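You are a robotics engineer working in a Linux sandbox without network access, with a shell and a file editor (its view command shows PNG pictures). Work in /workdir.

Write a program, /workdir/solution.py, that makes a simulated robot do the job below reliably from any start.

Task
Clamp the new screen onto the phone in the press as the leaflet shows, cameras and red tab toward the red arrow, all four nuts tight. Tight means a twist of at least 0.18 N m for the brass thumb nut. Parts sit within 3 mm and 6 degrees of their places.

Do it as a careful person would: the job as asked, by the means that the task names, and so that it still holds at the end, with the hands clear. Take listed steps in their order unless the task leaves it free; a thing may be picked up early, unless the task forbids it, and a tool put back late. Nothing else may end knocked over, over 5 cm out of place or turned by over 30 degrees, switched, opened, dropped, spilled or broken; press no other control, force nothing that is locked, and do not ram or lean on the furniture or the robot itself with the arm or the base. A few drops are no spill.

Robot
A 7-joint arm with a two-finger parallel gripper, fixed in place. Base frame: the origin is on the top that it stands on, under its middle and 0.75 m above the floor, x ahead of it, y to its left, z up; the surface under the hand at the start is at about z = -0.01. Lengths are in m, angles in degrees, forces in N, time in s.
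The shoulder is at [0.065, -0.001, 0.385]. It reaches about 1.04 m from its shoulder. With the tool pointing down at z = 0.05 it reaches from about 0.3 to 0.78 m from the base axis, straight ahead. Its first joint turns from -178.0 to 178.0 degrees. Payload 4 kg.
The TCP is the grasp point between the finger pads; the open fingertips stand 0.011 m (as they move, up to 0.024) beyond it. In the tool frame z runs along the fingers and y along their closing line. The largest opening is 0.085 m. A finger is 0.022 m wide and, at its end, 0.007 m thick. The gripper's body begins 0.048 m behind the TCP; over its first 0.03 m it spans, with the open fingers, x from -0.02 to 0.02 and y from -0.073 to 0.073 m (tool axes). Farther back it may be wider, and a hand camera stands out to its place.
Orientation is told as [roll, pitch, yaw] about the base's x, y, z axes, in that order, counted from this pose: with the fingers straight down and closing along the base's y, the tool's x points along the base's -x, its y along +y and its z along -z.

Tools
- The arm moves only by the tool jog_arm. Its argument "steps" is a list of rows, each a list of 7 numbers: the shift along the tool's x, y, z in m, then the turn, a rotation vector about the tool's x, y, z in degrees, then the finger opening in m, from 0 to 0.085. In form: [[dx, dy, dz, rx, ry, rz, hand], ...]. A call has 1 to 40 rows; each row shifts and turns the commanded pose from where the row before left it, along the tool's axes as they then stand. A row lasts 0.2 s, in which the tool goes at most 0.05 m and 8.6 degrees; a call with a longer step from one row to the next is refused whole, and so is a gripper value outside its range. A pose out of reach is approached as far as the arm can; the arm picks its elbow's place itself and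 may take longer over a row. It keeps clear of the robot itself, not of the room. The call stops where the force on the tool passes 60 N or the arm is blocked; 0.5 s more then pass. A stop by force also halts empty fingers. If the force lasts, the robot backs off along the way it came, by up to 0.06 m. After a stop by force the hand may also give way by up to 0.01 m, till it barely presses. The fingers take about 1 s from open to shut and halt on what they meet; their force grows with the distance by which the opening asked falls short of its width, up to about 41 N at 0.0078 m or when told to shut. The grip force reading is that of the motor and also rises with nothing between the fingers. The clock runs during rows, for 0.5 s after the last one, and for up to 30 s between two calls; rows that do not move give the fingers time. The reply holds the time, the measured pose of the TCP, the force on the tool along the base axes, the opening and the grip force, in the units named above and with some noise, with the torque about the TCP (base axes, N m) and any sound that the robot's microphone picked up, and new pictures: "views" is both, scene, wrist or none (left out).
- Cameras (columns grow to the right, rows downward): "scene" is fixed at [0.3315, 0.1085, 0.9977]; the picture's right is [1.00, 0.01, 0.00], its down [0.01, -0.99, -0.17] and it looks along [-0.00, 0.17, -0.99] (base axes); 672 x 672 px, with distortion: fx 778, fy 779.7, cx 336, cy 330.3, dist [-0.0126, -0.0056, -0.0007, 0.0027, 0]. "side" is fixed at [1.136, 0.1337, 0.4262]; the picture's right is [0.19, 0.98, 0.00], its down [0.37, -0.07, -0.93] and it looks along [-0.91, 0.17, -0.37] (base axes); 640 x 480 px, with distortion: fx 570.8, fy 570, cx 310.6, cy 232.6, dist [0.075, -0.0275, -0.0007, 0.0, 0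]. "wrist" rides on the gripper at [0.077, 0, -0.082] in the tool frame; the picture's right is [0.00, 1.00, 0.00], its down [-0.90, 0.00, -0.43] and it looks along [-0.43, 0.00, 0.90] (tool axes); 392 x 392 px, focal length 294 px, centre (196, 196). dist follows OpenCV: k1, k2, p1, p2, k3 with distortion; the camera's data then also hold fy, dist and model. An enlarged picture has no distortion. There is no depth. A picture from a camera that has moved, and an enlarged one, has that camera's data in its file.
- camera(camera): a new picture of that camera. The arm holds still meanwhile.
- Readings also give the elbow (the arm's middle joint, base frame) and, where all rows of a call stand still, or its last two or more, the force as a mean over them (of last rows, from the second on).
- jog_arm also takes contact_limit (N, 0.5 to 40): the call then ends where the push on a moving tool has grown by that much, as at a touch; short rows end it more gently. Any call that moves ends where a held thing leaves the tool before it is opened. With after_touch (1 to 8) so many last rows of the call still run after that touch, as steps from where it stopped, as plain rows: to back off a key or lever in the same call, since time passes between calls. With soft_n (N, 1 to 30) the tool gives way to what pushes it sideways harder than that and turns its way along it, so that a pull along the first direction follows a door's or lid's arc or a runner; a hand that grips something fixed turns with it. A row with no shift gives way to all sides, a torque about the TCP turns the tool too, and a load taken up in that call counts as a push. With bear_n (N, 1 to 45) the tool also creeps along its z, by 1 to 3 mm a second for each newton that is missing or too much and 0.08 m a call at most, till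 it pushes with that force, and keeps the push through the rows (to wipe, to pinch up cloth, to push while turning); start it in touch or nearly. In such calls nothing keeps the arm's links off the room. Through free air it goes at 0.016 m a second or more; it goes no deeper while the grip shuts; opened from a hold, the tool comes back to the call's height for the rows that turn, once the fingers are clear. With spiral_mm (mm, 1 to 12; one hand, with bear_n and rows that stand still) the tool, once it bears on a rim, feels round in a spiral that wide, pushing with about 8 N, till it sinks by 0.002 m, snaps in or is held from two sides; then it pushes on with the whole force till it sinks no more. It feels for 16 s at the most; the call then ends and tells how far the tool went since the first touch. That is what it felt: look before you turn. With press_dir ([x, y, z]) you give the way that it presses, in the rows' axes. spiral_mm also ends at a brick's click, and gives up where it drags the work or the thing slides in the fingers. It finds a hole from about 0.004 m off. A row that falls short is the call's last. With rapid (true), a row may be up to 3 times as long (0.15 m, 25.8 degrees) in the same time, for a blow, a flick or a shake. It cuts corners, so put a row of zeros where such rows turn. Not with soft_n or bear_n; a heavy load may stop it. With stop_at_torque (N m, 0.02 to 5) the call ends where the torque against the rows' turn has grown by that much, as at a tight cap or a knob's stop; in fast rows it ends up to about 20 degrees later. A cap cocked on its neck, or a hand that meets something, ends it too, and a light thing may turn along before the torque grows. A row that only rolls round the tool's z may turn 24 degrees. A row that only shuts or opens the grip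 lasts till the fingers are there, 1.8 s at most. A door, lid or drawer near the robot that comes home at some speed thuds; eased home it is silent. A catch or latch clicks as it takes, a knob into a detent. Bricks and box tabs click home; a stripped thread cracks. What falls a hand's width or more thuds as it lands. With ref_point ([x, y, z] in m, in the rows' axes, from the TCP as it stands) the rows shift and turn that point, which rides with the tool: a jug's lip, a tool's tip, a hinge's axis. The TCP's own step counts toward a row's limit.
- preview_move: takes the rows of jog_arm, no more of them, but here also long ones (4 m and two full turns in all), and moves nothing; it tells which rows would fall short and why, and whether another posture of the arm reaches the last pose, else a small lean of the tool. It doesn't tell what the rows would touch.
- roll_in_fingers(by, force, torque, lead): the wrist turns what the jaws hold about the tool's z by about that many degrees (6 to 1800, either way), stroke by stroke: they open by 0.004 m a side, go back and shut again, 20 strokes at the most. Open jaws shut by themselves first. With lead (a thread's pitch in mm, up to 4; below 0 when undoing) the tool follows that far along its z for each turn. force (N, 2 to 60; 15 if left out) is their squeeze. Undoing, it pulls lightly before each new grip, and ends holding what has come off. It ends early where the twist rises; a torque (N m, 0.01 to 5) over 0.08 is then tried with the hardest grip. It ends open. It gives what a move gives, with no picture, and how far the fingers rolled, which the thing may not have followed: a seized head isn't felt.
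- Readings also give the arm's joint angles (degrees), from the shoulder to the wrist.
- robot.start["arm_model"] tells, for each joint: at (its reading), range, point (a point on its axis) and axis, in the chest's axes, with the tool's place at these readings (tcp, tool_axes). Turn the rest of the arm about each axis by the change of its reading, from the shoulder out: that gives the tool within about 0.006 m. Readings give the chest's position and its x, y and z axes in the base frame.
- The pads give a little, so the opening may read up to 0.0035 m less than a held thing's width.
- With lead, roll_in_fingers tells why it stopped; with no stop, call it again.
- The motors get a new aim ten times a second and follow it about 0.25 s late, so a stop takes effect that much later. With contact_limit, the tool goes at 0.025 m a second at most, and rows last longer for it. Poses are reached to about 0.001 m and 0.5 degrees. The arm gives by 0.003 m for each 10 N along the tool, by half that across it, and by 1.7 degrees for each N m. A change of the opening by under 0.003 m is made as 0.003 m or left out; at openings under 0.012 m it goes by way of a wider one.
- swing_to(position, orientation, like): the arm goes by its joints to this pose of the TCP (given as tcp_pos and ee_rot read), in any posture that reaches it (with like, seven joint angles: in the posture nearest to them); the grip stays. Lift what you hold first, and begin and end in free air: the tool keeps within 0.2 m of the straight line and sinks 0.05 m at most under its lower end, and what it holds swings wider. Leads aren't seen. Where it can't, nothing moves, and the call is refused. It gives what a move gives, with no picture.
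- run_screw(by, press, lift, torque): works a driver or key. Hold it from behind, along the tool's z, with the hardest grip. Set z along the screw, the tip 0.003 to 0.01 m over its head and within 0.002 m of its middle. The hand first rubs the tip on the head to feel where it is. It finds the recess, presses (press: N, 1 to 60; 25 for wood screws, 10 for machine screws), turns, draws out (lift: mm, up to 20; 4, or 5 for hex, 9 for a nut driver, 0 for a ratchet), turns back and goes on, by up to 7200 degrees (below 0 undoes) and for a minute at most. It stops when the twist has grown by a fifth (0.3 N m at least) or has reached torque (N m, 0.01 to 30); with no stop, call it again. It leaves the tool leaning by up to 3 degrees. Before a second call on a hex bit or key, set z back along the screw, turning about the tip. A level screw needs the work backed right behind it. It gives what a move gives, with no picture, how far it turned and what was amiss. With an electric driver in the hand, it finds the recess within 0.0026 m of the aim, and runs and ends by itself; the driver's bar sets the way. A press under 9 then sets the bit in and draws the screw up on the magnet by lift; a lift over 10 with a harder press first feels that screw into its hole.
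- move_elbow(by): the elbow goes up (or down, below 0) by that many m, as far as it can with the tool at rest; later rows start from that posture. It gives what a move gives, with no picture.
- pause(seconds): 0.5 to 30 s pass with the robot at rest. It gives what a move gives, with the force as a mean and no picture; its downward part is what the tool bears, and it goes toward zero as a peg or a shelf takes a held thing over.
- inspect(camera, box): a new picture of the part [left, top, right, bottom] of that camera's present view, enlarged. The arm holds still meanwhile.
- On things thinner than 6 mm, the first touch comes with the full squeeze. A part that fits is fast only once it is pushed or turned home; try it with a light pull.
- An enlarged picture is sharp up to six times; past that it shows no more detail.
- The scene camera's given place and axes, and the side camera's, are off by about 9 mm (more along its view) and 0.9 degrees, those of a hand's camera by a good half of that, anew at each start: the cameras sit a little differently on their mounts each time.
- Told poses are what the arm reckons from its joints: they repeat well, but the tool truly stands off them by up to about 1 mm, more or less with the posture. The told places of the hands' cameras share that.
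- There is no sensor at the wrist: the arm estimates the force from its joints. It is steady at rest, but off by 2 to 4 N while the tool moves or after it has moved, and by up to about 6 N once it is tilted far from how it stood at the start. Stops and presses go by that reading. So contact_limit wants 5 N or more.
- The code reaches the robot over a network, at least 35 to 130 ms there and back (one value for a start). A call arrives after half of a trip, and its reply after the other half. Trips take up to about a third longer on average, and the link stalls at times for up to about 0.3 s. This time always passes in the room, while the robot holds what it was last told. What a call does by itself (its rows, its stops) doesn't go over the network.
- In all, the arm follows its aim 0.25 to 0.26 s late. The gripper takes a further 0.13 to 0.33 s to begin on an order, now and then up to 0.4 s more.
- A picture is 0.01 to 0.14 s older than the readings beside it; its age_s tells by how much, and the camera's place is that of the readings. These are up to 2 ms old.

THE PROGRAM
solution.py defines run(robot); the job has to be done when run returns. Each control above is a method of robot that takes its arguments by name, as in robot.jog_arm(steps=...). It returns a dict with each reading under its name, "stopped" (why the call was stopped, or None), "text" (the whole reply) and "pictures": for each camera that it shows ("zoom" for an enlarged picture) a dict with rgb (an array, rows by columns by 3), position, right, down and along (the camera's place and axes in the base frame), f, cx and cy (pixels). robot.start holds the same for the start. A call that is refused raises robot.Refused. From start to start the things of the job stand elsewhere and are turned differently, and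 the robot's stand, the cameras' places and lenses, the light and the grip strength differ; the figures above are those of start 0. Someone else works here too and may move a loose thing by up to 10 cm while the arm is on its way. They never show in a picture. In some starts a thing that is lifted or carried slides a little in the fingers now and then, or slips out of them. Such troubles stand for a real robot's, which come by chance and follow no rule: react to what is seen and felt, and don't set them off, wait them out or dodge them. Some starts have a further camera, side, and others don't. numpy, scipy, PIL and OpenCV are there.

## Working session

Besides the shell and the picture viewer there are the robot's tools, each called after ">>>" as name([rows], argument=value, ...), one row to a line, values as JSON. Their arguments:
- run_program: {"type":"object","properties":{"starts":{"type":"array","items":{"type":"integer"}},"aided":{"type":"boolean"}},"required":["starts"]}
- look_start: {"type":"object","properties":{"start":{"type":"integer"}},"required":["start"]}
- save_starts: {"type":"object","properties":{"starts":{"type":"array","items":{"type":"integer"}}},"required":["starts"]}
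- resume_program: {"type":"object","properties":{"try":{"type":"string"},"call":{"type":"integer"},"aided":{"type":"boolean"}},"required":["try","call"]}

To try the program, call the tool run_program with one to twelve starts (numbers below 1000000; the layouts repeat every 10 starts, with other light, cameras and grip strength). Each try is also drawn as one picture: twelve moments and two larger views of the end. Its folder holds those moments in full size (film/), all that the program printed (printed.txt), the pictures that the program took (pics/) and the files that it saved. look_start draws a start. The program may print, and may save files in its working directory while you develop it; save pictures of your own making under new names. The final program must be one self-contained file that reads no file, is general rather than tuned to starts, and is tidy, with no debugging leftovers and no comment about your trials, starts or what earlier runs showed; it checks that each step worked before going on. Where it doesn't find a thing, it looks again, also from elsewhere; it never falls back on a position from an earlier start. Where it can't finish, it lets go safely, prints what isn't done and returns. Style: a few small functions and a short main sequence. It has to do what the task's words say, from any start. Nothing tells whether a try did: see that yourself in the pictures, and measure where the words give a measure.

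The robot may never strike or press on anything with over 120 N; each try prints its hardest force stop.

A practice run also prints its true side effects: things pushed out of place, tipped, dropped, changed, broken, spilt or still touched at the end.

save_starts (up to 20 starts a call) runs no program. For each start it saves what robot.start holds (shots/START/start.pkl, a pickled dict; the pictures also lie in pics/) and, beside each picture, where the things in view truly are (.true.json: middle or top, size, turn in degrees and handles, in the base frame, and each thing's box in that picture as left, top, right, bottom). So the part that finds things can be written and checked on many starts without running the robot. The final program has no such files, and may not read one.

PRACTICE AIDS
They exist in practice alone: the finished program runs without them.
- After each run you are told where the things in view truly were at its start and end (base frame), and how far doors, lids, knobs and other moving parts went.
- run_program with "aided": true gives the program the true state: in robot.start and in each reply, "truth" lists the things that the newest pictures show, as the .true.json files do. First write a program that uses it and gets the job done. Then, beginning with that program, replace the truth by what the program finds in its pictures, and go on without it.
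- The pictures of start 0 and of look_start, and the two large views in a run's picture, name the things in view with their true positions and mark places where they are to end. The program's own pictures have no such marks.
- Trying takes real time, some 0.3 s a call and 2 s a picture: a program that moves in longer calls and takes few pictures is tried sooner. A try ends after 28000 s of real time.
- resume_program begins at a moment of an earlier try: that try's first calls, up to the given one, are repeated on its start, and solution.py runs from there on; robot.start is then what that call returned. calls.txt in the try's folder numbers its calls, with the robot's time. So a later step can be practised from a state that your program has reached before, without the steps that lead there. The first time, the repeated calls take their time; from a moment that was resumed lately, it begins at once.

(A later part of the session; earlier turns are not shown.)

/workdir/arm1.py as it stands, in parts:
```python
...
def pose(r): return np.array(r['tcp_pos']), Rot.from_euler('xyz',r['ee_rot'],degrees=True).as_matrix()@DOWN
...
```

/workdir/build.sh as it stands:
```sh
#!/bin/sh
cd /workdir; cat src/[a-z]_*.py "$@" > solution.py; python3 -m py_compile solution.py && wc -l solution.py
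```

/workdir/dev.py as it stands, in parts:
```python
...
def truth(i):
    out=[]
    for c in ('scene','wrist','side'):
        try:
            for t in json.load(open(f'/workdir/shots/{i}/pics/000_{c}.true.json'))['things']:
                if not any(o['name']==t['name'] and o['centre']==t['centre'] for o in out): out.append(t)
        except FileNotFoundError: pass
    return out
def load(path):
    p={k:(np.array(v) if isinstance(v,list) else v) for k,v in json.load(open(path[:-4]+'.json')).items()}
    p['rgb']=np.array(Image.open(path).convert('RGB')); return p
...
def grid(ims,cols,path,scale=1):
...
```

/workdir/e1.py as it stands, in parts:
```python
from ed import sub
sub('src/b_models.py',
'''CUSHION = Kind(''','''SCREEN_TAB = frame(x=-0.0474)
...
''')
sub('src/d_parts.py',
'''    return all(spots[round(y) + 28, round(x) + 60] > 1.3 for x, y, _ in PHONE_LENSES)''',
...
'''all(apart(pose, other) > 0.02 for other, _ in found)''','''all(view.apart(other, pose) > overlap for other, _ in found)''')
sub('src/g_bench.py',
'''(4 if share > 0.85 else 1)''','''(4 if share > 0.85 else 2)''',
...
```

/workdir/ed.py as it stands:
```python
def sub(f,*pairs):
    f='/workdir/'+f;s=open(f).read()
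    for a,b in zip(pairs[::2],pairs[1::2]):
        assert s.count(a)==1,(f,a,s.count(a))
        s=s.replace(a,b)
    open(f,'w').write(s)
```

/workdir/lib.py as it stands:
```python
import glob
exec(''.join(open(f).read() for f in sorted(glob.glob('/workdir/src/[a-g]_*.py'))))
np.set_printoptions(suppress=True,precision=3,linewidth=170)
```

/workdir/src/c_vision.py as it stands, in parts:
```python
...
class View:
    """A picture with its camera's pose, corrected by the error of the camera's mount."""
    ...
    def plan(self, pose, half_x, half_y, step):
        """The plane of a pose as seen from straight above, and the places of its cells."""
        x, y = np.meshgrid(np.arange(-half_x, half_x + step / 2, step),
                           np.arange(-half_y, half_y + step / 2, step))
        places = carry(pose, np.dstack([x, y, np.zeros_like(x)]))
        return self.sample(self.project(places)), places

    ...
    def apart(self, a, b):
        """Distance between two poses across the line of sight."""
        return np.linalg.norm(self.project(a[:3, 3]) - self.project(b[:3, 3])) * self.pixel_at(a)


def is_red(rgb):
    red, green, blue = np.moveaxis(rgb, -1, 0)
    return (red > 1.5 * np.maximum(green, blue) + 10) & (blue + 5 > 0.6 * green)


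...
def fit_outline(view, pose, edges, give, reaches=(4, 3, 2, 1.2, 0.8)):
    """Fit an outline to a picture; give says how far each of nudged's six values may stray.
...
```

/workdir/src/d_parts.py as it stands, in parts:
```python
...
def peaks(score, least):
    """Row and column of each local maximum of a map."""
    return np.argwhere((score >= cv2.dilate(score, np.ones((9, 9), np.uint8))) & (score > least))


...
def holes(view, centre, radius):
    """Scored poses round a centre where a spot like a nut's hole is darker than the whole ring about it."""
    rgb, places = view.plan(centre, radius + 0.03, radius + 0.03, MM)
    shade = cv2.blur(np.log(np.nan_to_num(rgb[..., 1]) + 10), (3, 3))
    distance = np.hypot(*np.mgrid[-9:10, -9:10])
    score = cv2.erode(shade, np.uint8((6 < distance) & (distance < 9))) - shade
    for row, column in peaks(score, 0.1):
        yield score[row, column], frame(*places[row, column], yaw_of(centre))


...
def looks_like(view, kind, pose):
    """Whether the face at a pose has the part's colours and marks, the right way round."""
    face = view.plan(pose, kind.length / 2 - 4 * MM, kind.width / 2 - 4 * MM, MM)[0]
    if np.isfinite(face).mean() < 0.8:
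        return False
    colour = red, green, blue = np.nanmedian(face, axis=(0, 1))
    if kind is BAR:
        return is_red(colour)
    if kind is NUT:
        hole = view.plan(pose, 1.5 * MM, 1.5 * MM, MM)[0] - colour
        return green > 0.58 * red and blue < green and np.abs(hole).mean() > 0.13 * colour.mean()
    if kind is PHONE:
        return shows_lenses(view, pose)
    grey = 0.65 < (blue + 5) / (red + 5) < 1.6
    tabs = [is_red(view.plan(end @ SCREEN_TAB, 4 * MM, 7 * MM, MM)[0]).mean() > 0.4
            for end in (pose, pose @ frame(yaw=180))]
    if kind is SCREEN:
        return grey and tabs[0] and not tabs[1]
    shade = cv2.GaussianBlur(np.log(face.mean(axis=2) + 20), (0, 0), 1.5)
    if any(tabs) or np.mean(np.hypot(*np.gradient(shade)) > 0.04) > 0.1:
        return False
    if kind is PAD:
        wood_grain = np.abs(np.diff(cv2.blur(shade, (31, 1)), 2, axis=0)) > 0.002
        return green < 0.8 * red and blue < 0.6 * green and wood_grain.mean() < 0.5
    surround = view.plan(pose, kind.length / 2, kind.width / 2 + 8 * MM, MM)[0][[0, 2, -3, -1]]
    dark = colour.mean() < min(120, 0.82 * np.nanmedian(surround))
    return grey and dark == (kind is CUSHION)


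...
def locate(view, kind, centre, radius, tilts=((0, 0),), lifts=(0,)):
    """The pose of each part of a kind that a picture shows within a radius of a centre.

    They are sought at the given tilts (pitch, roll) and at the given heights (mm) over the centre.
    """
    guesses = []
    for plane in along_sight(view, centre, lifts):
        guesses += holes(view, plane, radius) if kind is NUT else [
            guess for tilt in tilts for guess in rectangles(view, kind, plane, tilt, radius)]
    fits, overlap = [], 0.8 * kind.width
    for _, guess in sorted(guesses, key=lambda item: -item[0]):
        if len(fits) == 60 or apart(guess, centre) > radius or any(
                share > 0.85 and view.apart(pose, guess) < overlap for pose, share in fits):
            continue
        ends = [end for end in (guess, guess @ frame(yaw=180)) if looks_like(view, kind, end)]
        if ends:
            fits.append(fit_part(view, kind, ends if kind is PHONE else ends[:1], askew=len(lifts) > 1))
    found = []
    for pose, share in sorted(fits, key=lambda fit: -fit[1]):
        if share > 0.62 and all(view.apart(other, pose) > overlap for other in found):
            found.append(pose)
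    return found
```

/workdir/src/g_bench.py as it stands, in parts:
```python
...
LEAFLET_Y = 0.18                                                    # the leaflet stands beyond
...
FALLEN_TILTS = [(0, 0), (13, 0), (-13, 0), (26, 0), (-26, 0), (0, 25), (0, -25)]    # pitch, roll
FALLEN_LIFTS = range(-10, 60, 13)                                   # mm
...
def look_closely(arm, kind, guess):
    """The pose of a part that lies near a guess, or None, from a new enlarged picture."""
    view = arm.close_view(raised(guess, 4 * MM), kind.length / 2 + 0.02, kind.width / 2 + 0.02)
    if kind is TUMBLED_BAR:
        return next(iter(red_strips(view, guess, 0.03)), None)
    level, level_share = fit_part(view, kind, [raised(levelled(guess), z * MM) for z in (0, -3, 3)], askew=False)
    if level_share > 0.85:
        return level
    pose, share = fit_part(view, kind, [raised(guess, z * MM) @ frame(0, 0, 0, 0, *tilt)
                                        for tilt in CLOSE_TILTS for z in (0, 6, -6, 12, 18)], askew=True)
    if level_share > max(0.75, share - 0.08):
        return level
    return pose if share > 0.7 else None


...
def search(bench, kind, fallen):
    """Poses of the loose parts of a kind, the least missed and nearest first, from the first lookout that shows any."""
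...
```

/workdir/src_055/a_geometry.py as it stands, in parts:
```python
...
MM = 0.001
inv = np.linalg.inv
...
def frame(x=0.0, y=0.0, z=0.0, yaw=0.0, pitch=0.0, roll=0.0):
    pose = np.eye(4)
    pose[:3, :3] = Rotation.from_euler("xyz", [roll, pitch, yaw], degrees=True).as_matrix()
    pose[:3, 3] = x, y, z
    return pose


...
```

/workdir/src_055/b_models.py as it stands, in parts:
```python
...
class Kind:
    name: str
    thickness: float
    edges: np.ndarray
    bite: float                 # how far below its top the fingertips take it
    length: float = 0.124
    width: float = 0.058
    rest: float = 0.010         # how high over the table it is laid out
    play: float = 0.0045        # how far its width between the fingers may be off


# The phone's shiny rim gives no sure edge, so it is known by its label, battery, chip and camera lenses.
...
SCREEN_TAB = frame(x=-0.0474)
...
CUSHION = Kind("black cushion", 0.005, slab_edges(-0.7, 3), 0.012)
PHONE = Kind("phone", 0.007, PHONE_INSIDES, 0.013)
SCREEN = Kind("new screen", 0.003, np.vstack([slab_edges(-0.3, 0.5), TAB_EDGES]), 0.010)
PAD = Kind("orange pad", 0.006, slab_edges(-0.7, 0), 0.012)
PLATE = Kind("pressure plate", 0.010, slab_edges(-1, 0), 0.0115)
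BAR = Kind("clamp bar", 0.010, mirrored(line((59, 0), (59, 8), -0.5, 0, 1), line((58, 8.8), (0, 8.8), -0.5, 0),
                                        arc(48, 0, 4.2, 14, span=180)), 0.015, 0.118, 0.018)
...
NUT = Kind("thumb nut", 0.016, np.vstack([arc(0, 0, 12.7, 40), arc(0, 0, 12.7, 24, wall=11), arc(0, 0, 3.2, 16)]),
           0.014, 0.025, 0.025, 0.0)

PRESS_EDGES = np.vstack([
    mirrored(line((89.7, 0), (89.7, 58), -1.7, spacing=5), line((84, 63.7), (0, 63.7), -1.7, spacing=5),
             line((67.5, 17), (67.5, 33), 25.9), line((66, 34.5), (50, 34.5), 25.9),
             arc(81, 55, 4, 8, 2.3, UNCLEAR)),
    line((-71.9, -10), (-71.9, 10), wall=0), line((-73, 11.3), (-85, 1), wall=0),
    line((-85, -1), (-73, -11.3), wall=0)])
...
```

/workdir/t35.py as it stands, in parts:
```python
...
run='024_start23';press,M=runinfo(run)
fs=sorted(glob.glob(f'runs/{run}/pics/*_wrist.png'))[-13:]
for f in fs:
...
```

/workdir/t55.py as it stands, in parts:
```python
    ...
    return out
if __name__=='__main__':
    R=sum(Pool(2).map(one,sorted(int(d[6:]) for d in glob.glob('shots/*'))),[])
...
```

View /workdir/v/a.png

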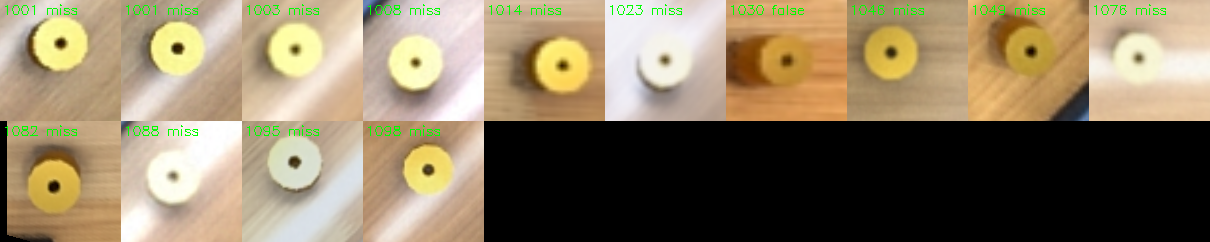

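```bash
cd /workdir && cat > t56.py <<'E'
# margins of the close looks at nuts in real runs
from lib import *
import pickle,glob
from dev import grid
class V(View):
    def __init__(s,d): s.told=d['told'];s.pose=d['pose'];s.lens=d['lens'];s.rgb=np.float32(d['rgb'])
R=[]
for f in sorted(glob.glob('runs/0[45][168]_start*/fits.pkl')):
    for d in pickle.load(open(f,'rb')):
        if len(d['edges'])!=len(NUT.edges) or d['give'][0]!=5 or d['lens'][0,0]<400 or d['give'][2]!=.5: continue
        v=V(d); p=d['fit']
        q,share=fit_outline(v,p,NUT.edges,d['give'],(1.2,.8))
        face=v.plan(p,.0085,.0085,MM)[0]; c=np.nanmedian(face,axis=(0,1)); hole=np.abs(v.plan(p,1.5*MM,1.5*MM,MM)[0]-c).mean()/c.mean()
        dist=np.linalg.norm(v.pose[:3,3]-p[:3,3])
        R.append((f[5:16],d['n'],'stud' if p[2,3]>.045 else 'far' if dist>.25 else 'near',share,c[1]/c[0],c[2]/c[1],hole,np.uint8(np.nan_to_num(v.plan(p,.025,.025,.4*MM)[0]))))
ims=[]
for k in ('far','near','stud'):
    S=[r for r in R if r[2]==k]; a=np.array([r[3:7] for r in S]); print(k,len(S)); print(np.percentile(a,[0,1,5,50,95,99,100],axis=0).T)
    for r in sorted(S,key=lambda r:r[3])[:5]+sorted(S,key=lambda r:r[6])[:5]:
        im=r[7].copy(); cv2.putText(im,f'{r[0][-2:]} {r[3]:.2f} {r[6]:.2f}',(2,14),0,.45,(0,255,0),1); ims.append(im)
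grid(ims,10,'v/b.png')
E
python3 t56.py
```

```text
far 191
[[0.8   0.846 0.912 0.988 1.    1.    1.   ]
 [0.747 0.748 0.755 0.791 0.866 0.922 0.985]
 [0.256 0.275 0.304 0.342 0.388 0.456 0.605]
 [0.515 0.541 0.577 0.697 0.758 0.789 0.794]]
near 135
[[0.025 0.105 0.893 1.    1.    1.    1.   ]
 [0.7   0.721 0.73  0.769 0.838 0.851 0.854]
 [0.193 0.2   0.224 0.29  0.345 0.569 0.672]
 [0.08  0.1   0.548 0.655 0.739 0.789 0.845]]
stud 241
[[0.375 0.93  0.95  0.988 1.    1.    1.   ]
 [0.719 0.725 0.732 0.782 0.858 0.898 1.07 ]
 [0.188 0.198 0.217 0.315 0.385 0.427 1.251]
 [0.06  0.217 0.278 0.493 0.619 0.672 0.697]]
```

View /workdir/v/b.png

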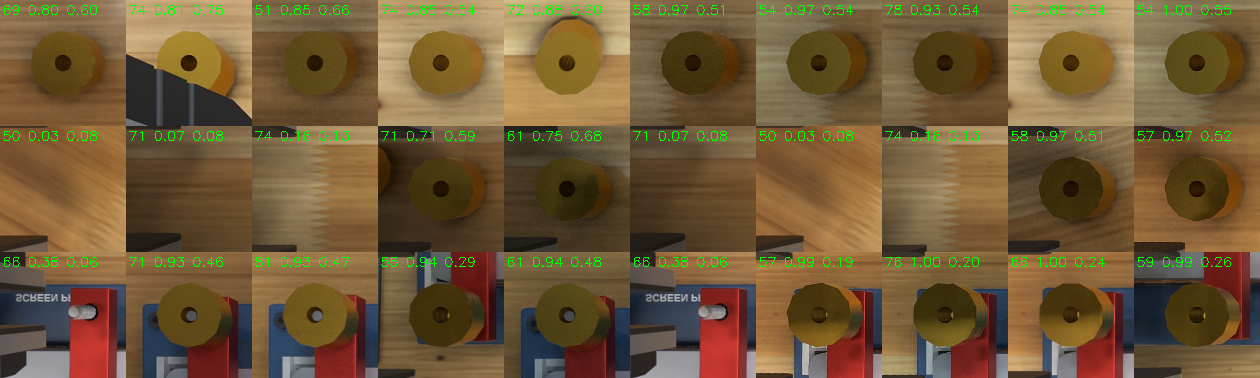

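```bash
cd /workdir && python3 - <<'E'
from ed import sub
sub('src/b_models.py',
'''    play: float = 0.0045        # how far its width between the fingers may be off
''','''    play: float = 0.0045        # how far its width between the fingers may be off
    least_share: float = 0.7    # how much of its outline has to show
''',
'''           0.014, 0.025, 0.025, 0.0)''','''           0.014, 0.025, 0.025, 0.0, least_share=0.55)''')
sub('src/d_parts.py','peaks(score, 0.1)','peaks(score, 0.3)',
'if share > 0.62 and all(','if share > kind.least_share - 0.08 and all(')
sub('src/g_bench.py','max(0.75, share - 0.08)','max(kind.least_share + 0.05, share - 0.08)',
'return pose if share > 0.7 else None','return pose if share > kind.least_share else None')
E
python3 t55.py | head -3 | cut -c1-400
cat > t57.py <<'E'
from dev import *
from lib import *
import glob,time
from multiprocessing import Pool
def one(d):
    n=int(d.split('start')[1]); out=[]
    P=frame(.345,.35,.006,0) if n%10 in (0,2,4,6,7) else frame(.421,-.279,.016,-45)
    nuts=[frame(*t['centre'][:2],t['centre'][2]+.008) for t in truth(n%10) if 'nut' in t['name']]
    for f in sorted(glob.glob(d+'/pics/*_wrist.png'))[-8:]:
        v=View(load(f))
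        for lies in [(),(FALLEN_TILTS,FALLEN_LIFTS)][:1+(f[-11] in '05')]:
            t0=time.time(); found=[p for p in locate(v,NUT,frame(*v.pose[:2,3],P[2,3]),0.3,*lies) if (inv(P)@p)[1,3]<LEAFLET_Y]; dt=time.time()-t0
            for p in found:
                known=any(v.apart(p,T)<.02 for T in nuts+[P@frame(sx*.038,sy*.048,.057) for sx in (1,-1) for sy in (1,-1)])
                out.append((n,known,len(lies),np.uint8(np.nan_to_num(v.plan(p,.03,.03,.5*MM)[0])),dt))
    return out
if __name__=='__main__':
    R=sum(Pool(2).map(one,sorted(glob.glob('runs/056_start*')+glob.glob('runs/048_start*'))),[])
    bad=[r for r in R if not r[1]]; print(len(R),len(bad),max(r[4] for r in R))
    ims=[]
    for r in bad[:50]:
        im=r[3].copy(); cv2.putText(im,f'{r[0]} {r[2]}',(2,14),0,.45,(0,255,0),1); ims.append(im)
    if ims: grid(ims,10,'v/a.png')
E
time python3 t57.py
```

```text
Counter({'hit': 211, 'false': 6, 'miss': 2}) 0.9149265289306641
[0.34  0.582 0.786 1.38 ] [0.42  0.511 0.602 0.65  0.81 ]
[(1007, 'false', None), (1014, 'false', None), (1019, 'false', None), (1023, 'miss', (0.76, 1.0, 0.46)), (1024, 'false', None), (1030, 'false', None), (1052, 'false', None), (1088, 'miss', (0.6, 1.0, 0.42))]
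280 3 1.7124176025390625
real	0m28.764s
user	0m51.755s
sys	0m1.997s
```

View /workdir/v/a.png

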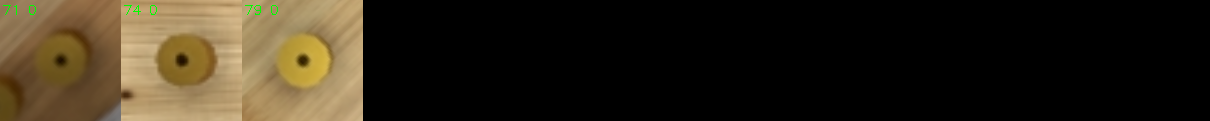

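```bash
cd /workdir && python3 t55.py >/dev/null
```

```text
(no output)
```

View /workdir/v/a.png

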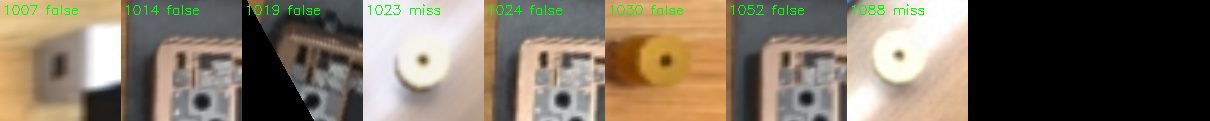

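```bash
cd /workdir && sed -i 's/blue < green and np.abs(hole)/blue < 0.85 * green and np.abs(hole)/' src/d_parts.py && python3 t55.py | sed -n '1p;3p' | cut -c1-700; cat > t58.py <<'E'
# margins of the close looks at the other parts in real runs
from lib import *
import pickle,glob
from dev import grid
class V(View):
    def __init__(s,d): s.told=d['told'];s.pose=d['pose'];s.lens=d['lens'];s.rgb=np.float32(d['rgb'])
import re
R=[]
for f in sorted(glob.glob('runs/0[45][168]_start*/fits.pkl')+glob.glob('runs/029_start*/fits.pkl')):
    log=open(f[:-8]+'log.txt').read().split('\n'); cur=None; kinds={}; order=[CUSHION,PHONE,SCREEN,PAD,PLATE,BAR,BAR]; k=0
    for l in log:
        m=re.search(r'fit (\d+) .*share ([\d.]+)',l)
        if m and k<7: kinds[int(m[1])]=(order[k],float(m[2]))
        if ' INPLACE' in l: k+=1
    for d in pickle.load(open(f,'rb')):
        if d['n'] not in kinds or len(d['edges'])==len(PRESS_EDGES): continue
        kind,share=kinds[d['n']]; v=V(d); p=d['fit']
        if d['give'][0]==5 and d['give'][2]!=.5: continue
        dist=np.linalg.norm(v.pose[:3,3]-p[:3,3])
        P=frame(.345,.35) if p[1,3]>0.05 else frame(.421,-.279)
        what='held' if d['give'][0]==3 else 'wide' if d['lens'][0,0]<295 and dist>.25 else 'far' if dist>.27 else 'seat' if apart(p,P)<.06 else 'near'
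        if what=='wide': continue
        face = v.plan(p, kind.length / 2 - 4 * MM, kind.width / 2 - 4 * MM, MM)[0]; c=np.nanmedian(face,axis=(0,1))
        shade = cv2.GaussianBlur(np.log(face.mean(axis=2) + 20), (0, 0), 1.5)
        sur=np.nanmedian(v.plan(p, kind.length / 2, kind.width / 2 + 8 * MM, MM)[0][[0, 2, -3, -1]])
        R.append((kind.name,what,f[5:16],d['n'],bool(looks_like(v,kind,p)),share,c[1]/c[0],(c[2]+5)/(c[0]+5),c.mean(),c.mean()/sur,np.mean(np.hypot(*np.gradient(shade)) > 0.04),is_red(v.plan(p @ SCREEN_TAB, 4 * MM, 7 * MM, MM)[0]).mean()))
for name in dict.fromkeys(r[0] for r in R):
    for what in ('far','near','held','seat'):
        S=[r for r in R if r[:2]==(name,what)]; a=np.array([r[5:] for r in S if r[4] or what=='held'])
        print(name,what,len(S),'unlike',[r[2][-2:]+f':{r[3]}' for r in S if not r[4] and what!='held'][:6],'share',np.percentile(a[:,0],[0,5,50]).round(2),*([] if what=='held' else [f'{n} {a[:,k].min():.2f}-{a[:,k].max():.2f}' for k,n in enumerate(['g/r','b/r','lum','rel','tex','tab'],1)]))
E
python3 t58.py 2>&1 | grep -v Warn
```

```text
Counter({'hit': 203, 'miss': 10, 'false': 2}) 0.604248046875
[(19, 'miss', (1.63, 0.0, 0.79)), (1011, 'miss', (1.42, 0.0, 0.76)), (1019, 'false', None), (1023, 'miss', (0.76, 0.0, 0.46)), (1030, 'false', None), (1031, 'miss', (1.06, 0.0, 0.7)), (1059, 'miss', (0.96, 0.0, 0.68)), (1072, 'miss', (1.17, 0.0, 0.71)), (1076, 'miss', (0.71, 0.0, 0.56)), (1088, 'miss', (0.6, 0.0, 0.42)), (1093, 'miss', (1.1, 0.0, 0.7)), (1095, 'miss', (1.37, 0.0, 0.52))]
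black cushion far 43 unlike ['57:4', '57:5', '57:9', '57:13', '57:18', '57:23'] share [0.9  0.93 0.99] g/r 0.96-1.16 b/r 0.96-1.29 lum 44.65-79.60 rel 0.55-0.61 tex 0.00-0.00 tab 0.00-0.00
black cushion near 51 unlike ['57:6', '57:10', '57:14', '57:19', '57:24', '57:28'] share [0.93 0.93 0.98] g/r 0.96-1.20 b/r 0.97-1.35 lum 26.90-44.68 rel 0.46-0.55 tex 0.00-0.00 tab 0.00-0.00
black cushion held 109 unlike [] share [0.63 0.7  0.82]
black cushion seat 41 unlike [] share [0.88 0.9  0.94] g/r 0.96-1.18 b/r 0.97-1.32 lum 34.48-61.93 rel 0.54-0.61 tex 0.01-0.02 tab 0.00-0.00
phone far 32 unlike [] share [0.73 0.99 1.  ] g/r 0.81-1.00 b/r 0.71-0.96 lum 81.50-139.67 rel 0.98-1.27 tex 0.51-0.58 tab 0.00-0.00
phone near 43 unlike [] share [0.67 1.   1.  ] g/r 0.78-0.98 b/r 0.66-0.94 lum 46.94-83.95 rel 0.69-0.92 tex 0.60-0.64 tab 0.00-0.00
phone held 94 unlike [] share [1. 1. 1.]
phone seat 41 unlike [] share [1. 1. 1.] g/r 0.81-1.00 b/r 0.70-0.94 lum 59.21-113.05 rel 0.98-1.23 tex 0.56-0.59 tab 0.00-0.00
new screen far 38 unlike [] share [0.75 0.8  0.91] g/r 0.96-1.22 b/r 0.99-1.43 lum 21.41-42.75 rel 0.31-0.40 tex 0.14-0.27 tab 1.00-1.00
new screen near 50 unlike [] share [0.87 0.91 0.97] g/r 0.94-1.25 b/r 0.95-1.44 lum 16.87-43.03 rel 0.27-0.45 tex 0.14-0.35 tab 1.00-1.00
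new screen held 91 unlike [] share [0.71 0.79 0.86]
new screen seat 41 unlike [] share [0.82 0.85 0.93] g/r 0.88-1.21 b/r 0.89-1.37 lum 19.24-74.29 rel 0.38-0.65 tex 0.14-0.51 tab 1.00-1.00
orange pad far 31 unlike [] share [1. 1. 1.] g/r 0.60-0.68 b/r 0.27-0.34 lum 99.57-156.71 rel 1.09-1.22 tex 0.00-0.00 tab 0.00-0.00
orange pad near 41 unlike [] share [0.99 0.99 0.99] g/r 0.57-0.66 b/r 0.24-0.33 lum 70.43-121.57 rel 1.03-1.26 tex 0.00-0.00 tab 0.00-0.00
orange pad held 82 unlike [] share [0.81 0.82 0.9 ]
orange pad seat 41 unlike [] share [0.89 0.9  0.95] g/r 0.58-0.67 b/r 0.25-0.34 lum 76.77-128.29 rel 1.29-1.59 tex 0.00-0.00 tab 0.00-0.00
pressure plate far 35 unlike [] share [0.35 0.65 1.  ] g/r 0.94-1.14 b/r 0.88-1.28 lum 160.61-243.41 rel 1.22-2.01 tex 0.00-0.00 tab 0.00-0.00
pressure plate near 43 unlike [] share [0.56 0.98 0.99] g/r 0.96-1.14 b/r 0.96-1.28 lum 72.59-158.59 rel 1.01-1.69 tex 0.00-0.05 tab 0.00-0.00
pressure plate held 82 unlike [] share [0.86 0.87 0.94]
pressure plate seat 41 unlike [] share [0.77 0.81 0.94] g/r 0.96-1.14 b/r 0.95-1.26 lum 79.04-126.62 rel 1.37-1.77 tex 0.00-0.00 tab 0.00-0.00
clamp bar far 118 unlike [] share [0.31 0.56 0.9 ] g/r 0.24-0.56 b/r 0.21-0.56 lum 64.71-173.98 rel 0.57-1.38 tex 0.15-0.29 tab 0.19-1.00
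clamp bar near 95 unlike [] share [0.42 0.74 0.89] g/r 0.20-0.34 b/r 0.20-0.34 lum 24.59-92.11 rel 0.52-1.07 tex 0.18-0.37 tab 0.67-1.00
clamp bar held 208 unlike [] share [0.74 0.79 0.88]
clamp bar seat 85 unlike ['38:163'] share [0.34 0.82 0.88] g/r 0.26-0.32 b/r 0.25-0.33 lum 50.52-99.50 rel 0.48-0.78 tex 0.11-0.27 tab 0.57-0.87
```

```bash
cd /workdir && ls -d runs/*start57; grep -v ' mv ' runs/041_start57/log.txt | cut -c1-130 | sed -n '1,40p'
```

```text
runs/041_start57
runs/045_start57
runs/046_start57
runs/047_start57
  10.2   fit 1 (347.2,353.8,5.3 y0.06 t0.37) d [-15.3 -22.1  29. ] [ 0.2 -0.3  0.1] share 0.87
  13.6   fit 2 (347.7,350.7,5.6 y0.12 t0.38) d [ 0.5 -3.1  0.3] [-0.3 -0.3  0.1] share 0.97
  16.9   fit 3 (346.7,353.5,5.9 y0.08 t0.46) d [-0.4 -0.3  0.6] [ 0.2 -0.4  0. ] share 0.93
  20.8   fit 4 (342.8,353.0,5.4 y0.07 t0.47) d [-4.4 -0.8  0.1] [0.4 0.2 0. ] share 0.97
  24.4   fit 5 (346.7,353.7,5.3 y0.13 t0.49) d [-0.5 -0.1  0. ] [ 0.3 -0.4  0.1] share 0.87
  24.4 MOUNT [ 1.4 -0.2  0.7] [-0.3  0.1  0.1] (345.3,351.7,5.3 y0.05 t0.00) [array([ 0.4,  0. , -0.1]), array([0.1, 0.2, 0. ]), a
  32.3 MOUNT [ 1.4 -0.2  0.7] [-0.3  0.1  0.1] (345.3,351.7,5.3 y0.05 t0.00) [array([ 0.4,  0. , -0.1]), array([0.1, 0.2, 0. ]), a
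  35.6   fit 6 (345.2,351.3,5.3 y0.01 t0.04) d [-0.1 -0.4  0. ] [ 0.  0. -0.] share 0.96
  41.1   fit 7 (345.3,351.6,5.4 y0.05 t0.15) d [0.1 0.3 0.1] [ 0.2 -0.   0. ] share 0.94
  44.4   fit 8 (345.3,351.4,5.3 y0.02 t0.12) d [ 0.1  0.1 -0.1] [0.1 0.1 0. ] share 0.91
  44.4 MOUNT [ 1.1 -0.4  0.7] [-0.4  0.2  0.1] (345.3,351.6,5.3 y0.10 t0.00) [array([ 0.4,  0.1, -0.1]), array([0. , 0.2, 0. ]), a
  44.4 PRESS (345.3,351.6,5.3 y0.10 t0.00) [ 1.1 -0.4  0.7] [-0.4  0.2  0.1]
  47.8   fit 9 (151.1,436.4,5.9 y161.48 t0.00) d [-0.7  1.   1.6] [-0.  -0.  -0.6] share 0.93
  47.8   fit 10 (150.7,436.1,6.1 y161.59 t0.01) d [0.4 0.4 0.2] [-0.   0.   0.1] share 0.93
  47.8 FOUND black cushion (150.7,436.1,6.1 y161.59 t0.00)
  52.1   fit 11 (150.9,436.1,4.9 y161.54 t0.01) d [-0.2 -0.   0.6] [-0. -0. -0.] share 0.98
  57.1    grip 0 0.058 28.6
  57.1 PICKED black cushion (150.9,436.1,5.0 y161.40 t0.20) hold [-0.1 -0.   7.5] [  0.  -0. 180.]
  61.4   fit 12 (345.7,351.3,51.0 y-179.84 t0.12) d [-0.3 -0.4 -0.2] [-0.   0.   0.2] share 0.87
  61.4   HOLD [ 0.2 -0.4  7.7] [  0.1  -0.  179.8] at (345.7,351.3,51.0 y-179.84 t0.12)
  66.4   fit 13 (345.1,351.7,17.5 y-179.80 t0.12) d [0.2 0.1 0. ] [-0.   0.  -0.1] share 0.79
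  66.4   HOLD [ 0.  -0.3  7.7] [  0.1  -0.  179.9] at (345.1,351.7,17.5 y-179.80 t0.12)
  66.4 INSERTED black cushion
  68.8    grip 0.068 0.0688 0.2
  71.3   fit 14 (345.0,351.7,11.3 y-0.03 t0.00) d [-0.3  0.2  1. ] [ 0.   0.  -0.1] share 0.95
  71.3 INPLACE black cushion [-0.3  0.2  1. ] [ 0.   0.  -0.1]
  73.8   fit 15 (121.1,349.6,6.6 y-18.23 t0.00) d [1.2 0.8 0.3] [ -0.    0.  179.7] share 1.00
  73.8   fit 16 (120.9,349.2,7.4 y-18.36 t0.00) d [-0.1 -0.4  0.8] [ 0.   0.  -0.1] share 1.00
  73.8 FOUND phone (120.9,349.2,7.4 y-18.36 t0.00)
  78.0   fit 17 (121.3,349.1,6.5 y-18.49 t0.00) d [0.4 0.  0.1] [ 0.   0.  -0.1] share 1.00
  82.9    grip 0 0.058 28.2
  82.9 PICKED phone (121.4,349.3,6.6 y-18.50 t0.10) hold [-0.3 -0.   6.5] [0. 0. 0.]
  86.9   fit 18 (346.1,352.4,52.1 y0.48 t0.47) d [ 0.5  0.2 -0.3] [-0.   0.3  0.2] share 1.00
  86.9   HOLD [ 0.2 -0.2  6.8] [-0.  -0.3 -0.2] at (346.1,352.4,52.1 y0.48 t0.47)
  90.8   fit 19 (344.9,351.5,21.5 y0.15 t3.34) d [-0.3 -0.1  0.1] [-0.  -3.4 -0. ] share 1.00
  90.8   HOLD [-0.1 -0.1  6.7] [ 0.   3.  -0.1] at (344.9,351.5,21.5 y0.15 t3.34)
  91.8   fit 20 (344.4,351.5,50.7 y0.20 t3.37) d [-0.2  0.1  0.4] [ 0.  -0.  -0.1] share 1.00
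  91.8   HOLD [-0.3 -0.2  6.3] [ 0.   3.1 -0.1] at (344.4,351.5,50.7 y0.20 t3.37)
  95.3   fit 21 (345.0,351.5,23.4 y0.17 t2.04) d [0.1 0.2 0.1] [ 0.  -2.1 -0. ] share 1.00
  95.3   HOLD [-0.2 -0.4  6.3] [ 0.   5.1 -0.1] at (345.0,351.5,23.4 y0.17 t2.04)
```

```bash
cd /workdir && ./build.sh debug.py && rm -rf src_063 && cp -r src src_063
```

```text
1217 solution.py
```

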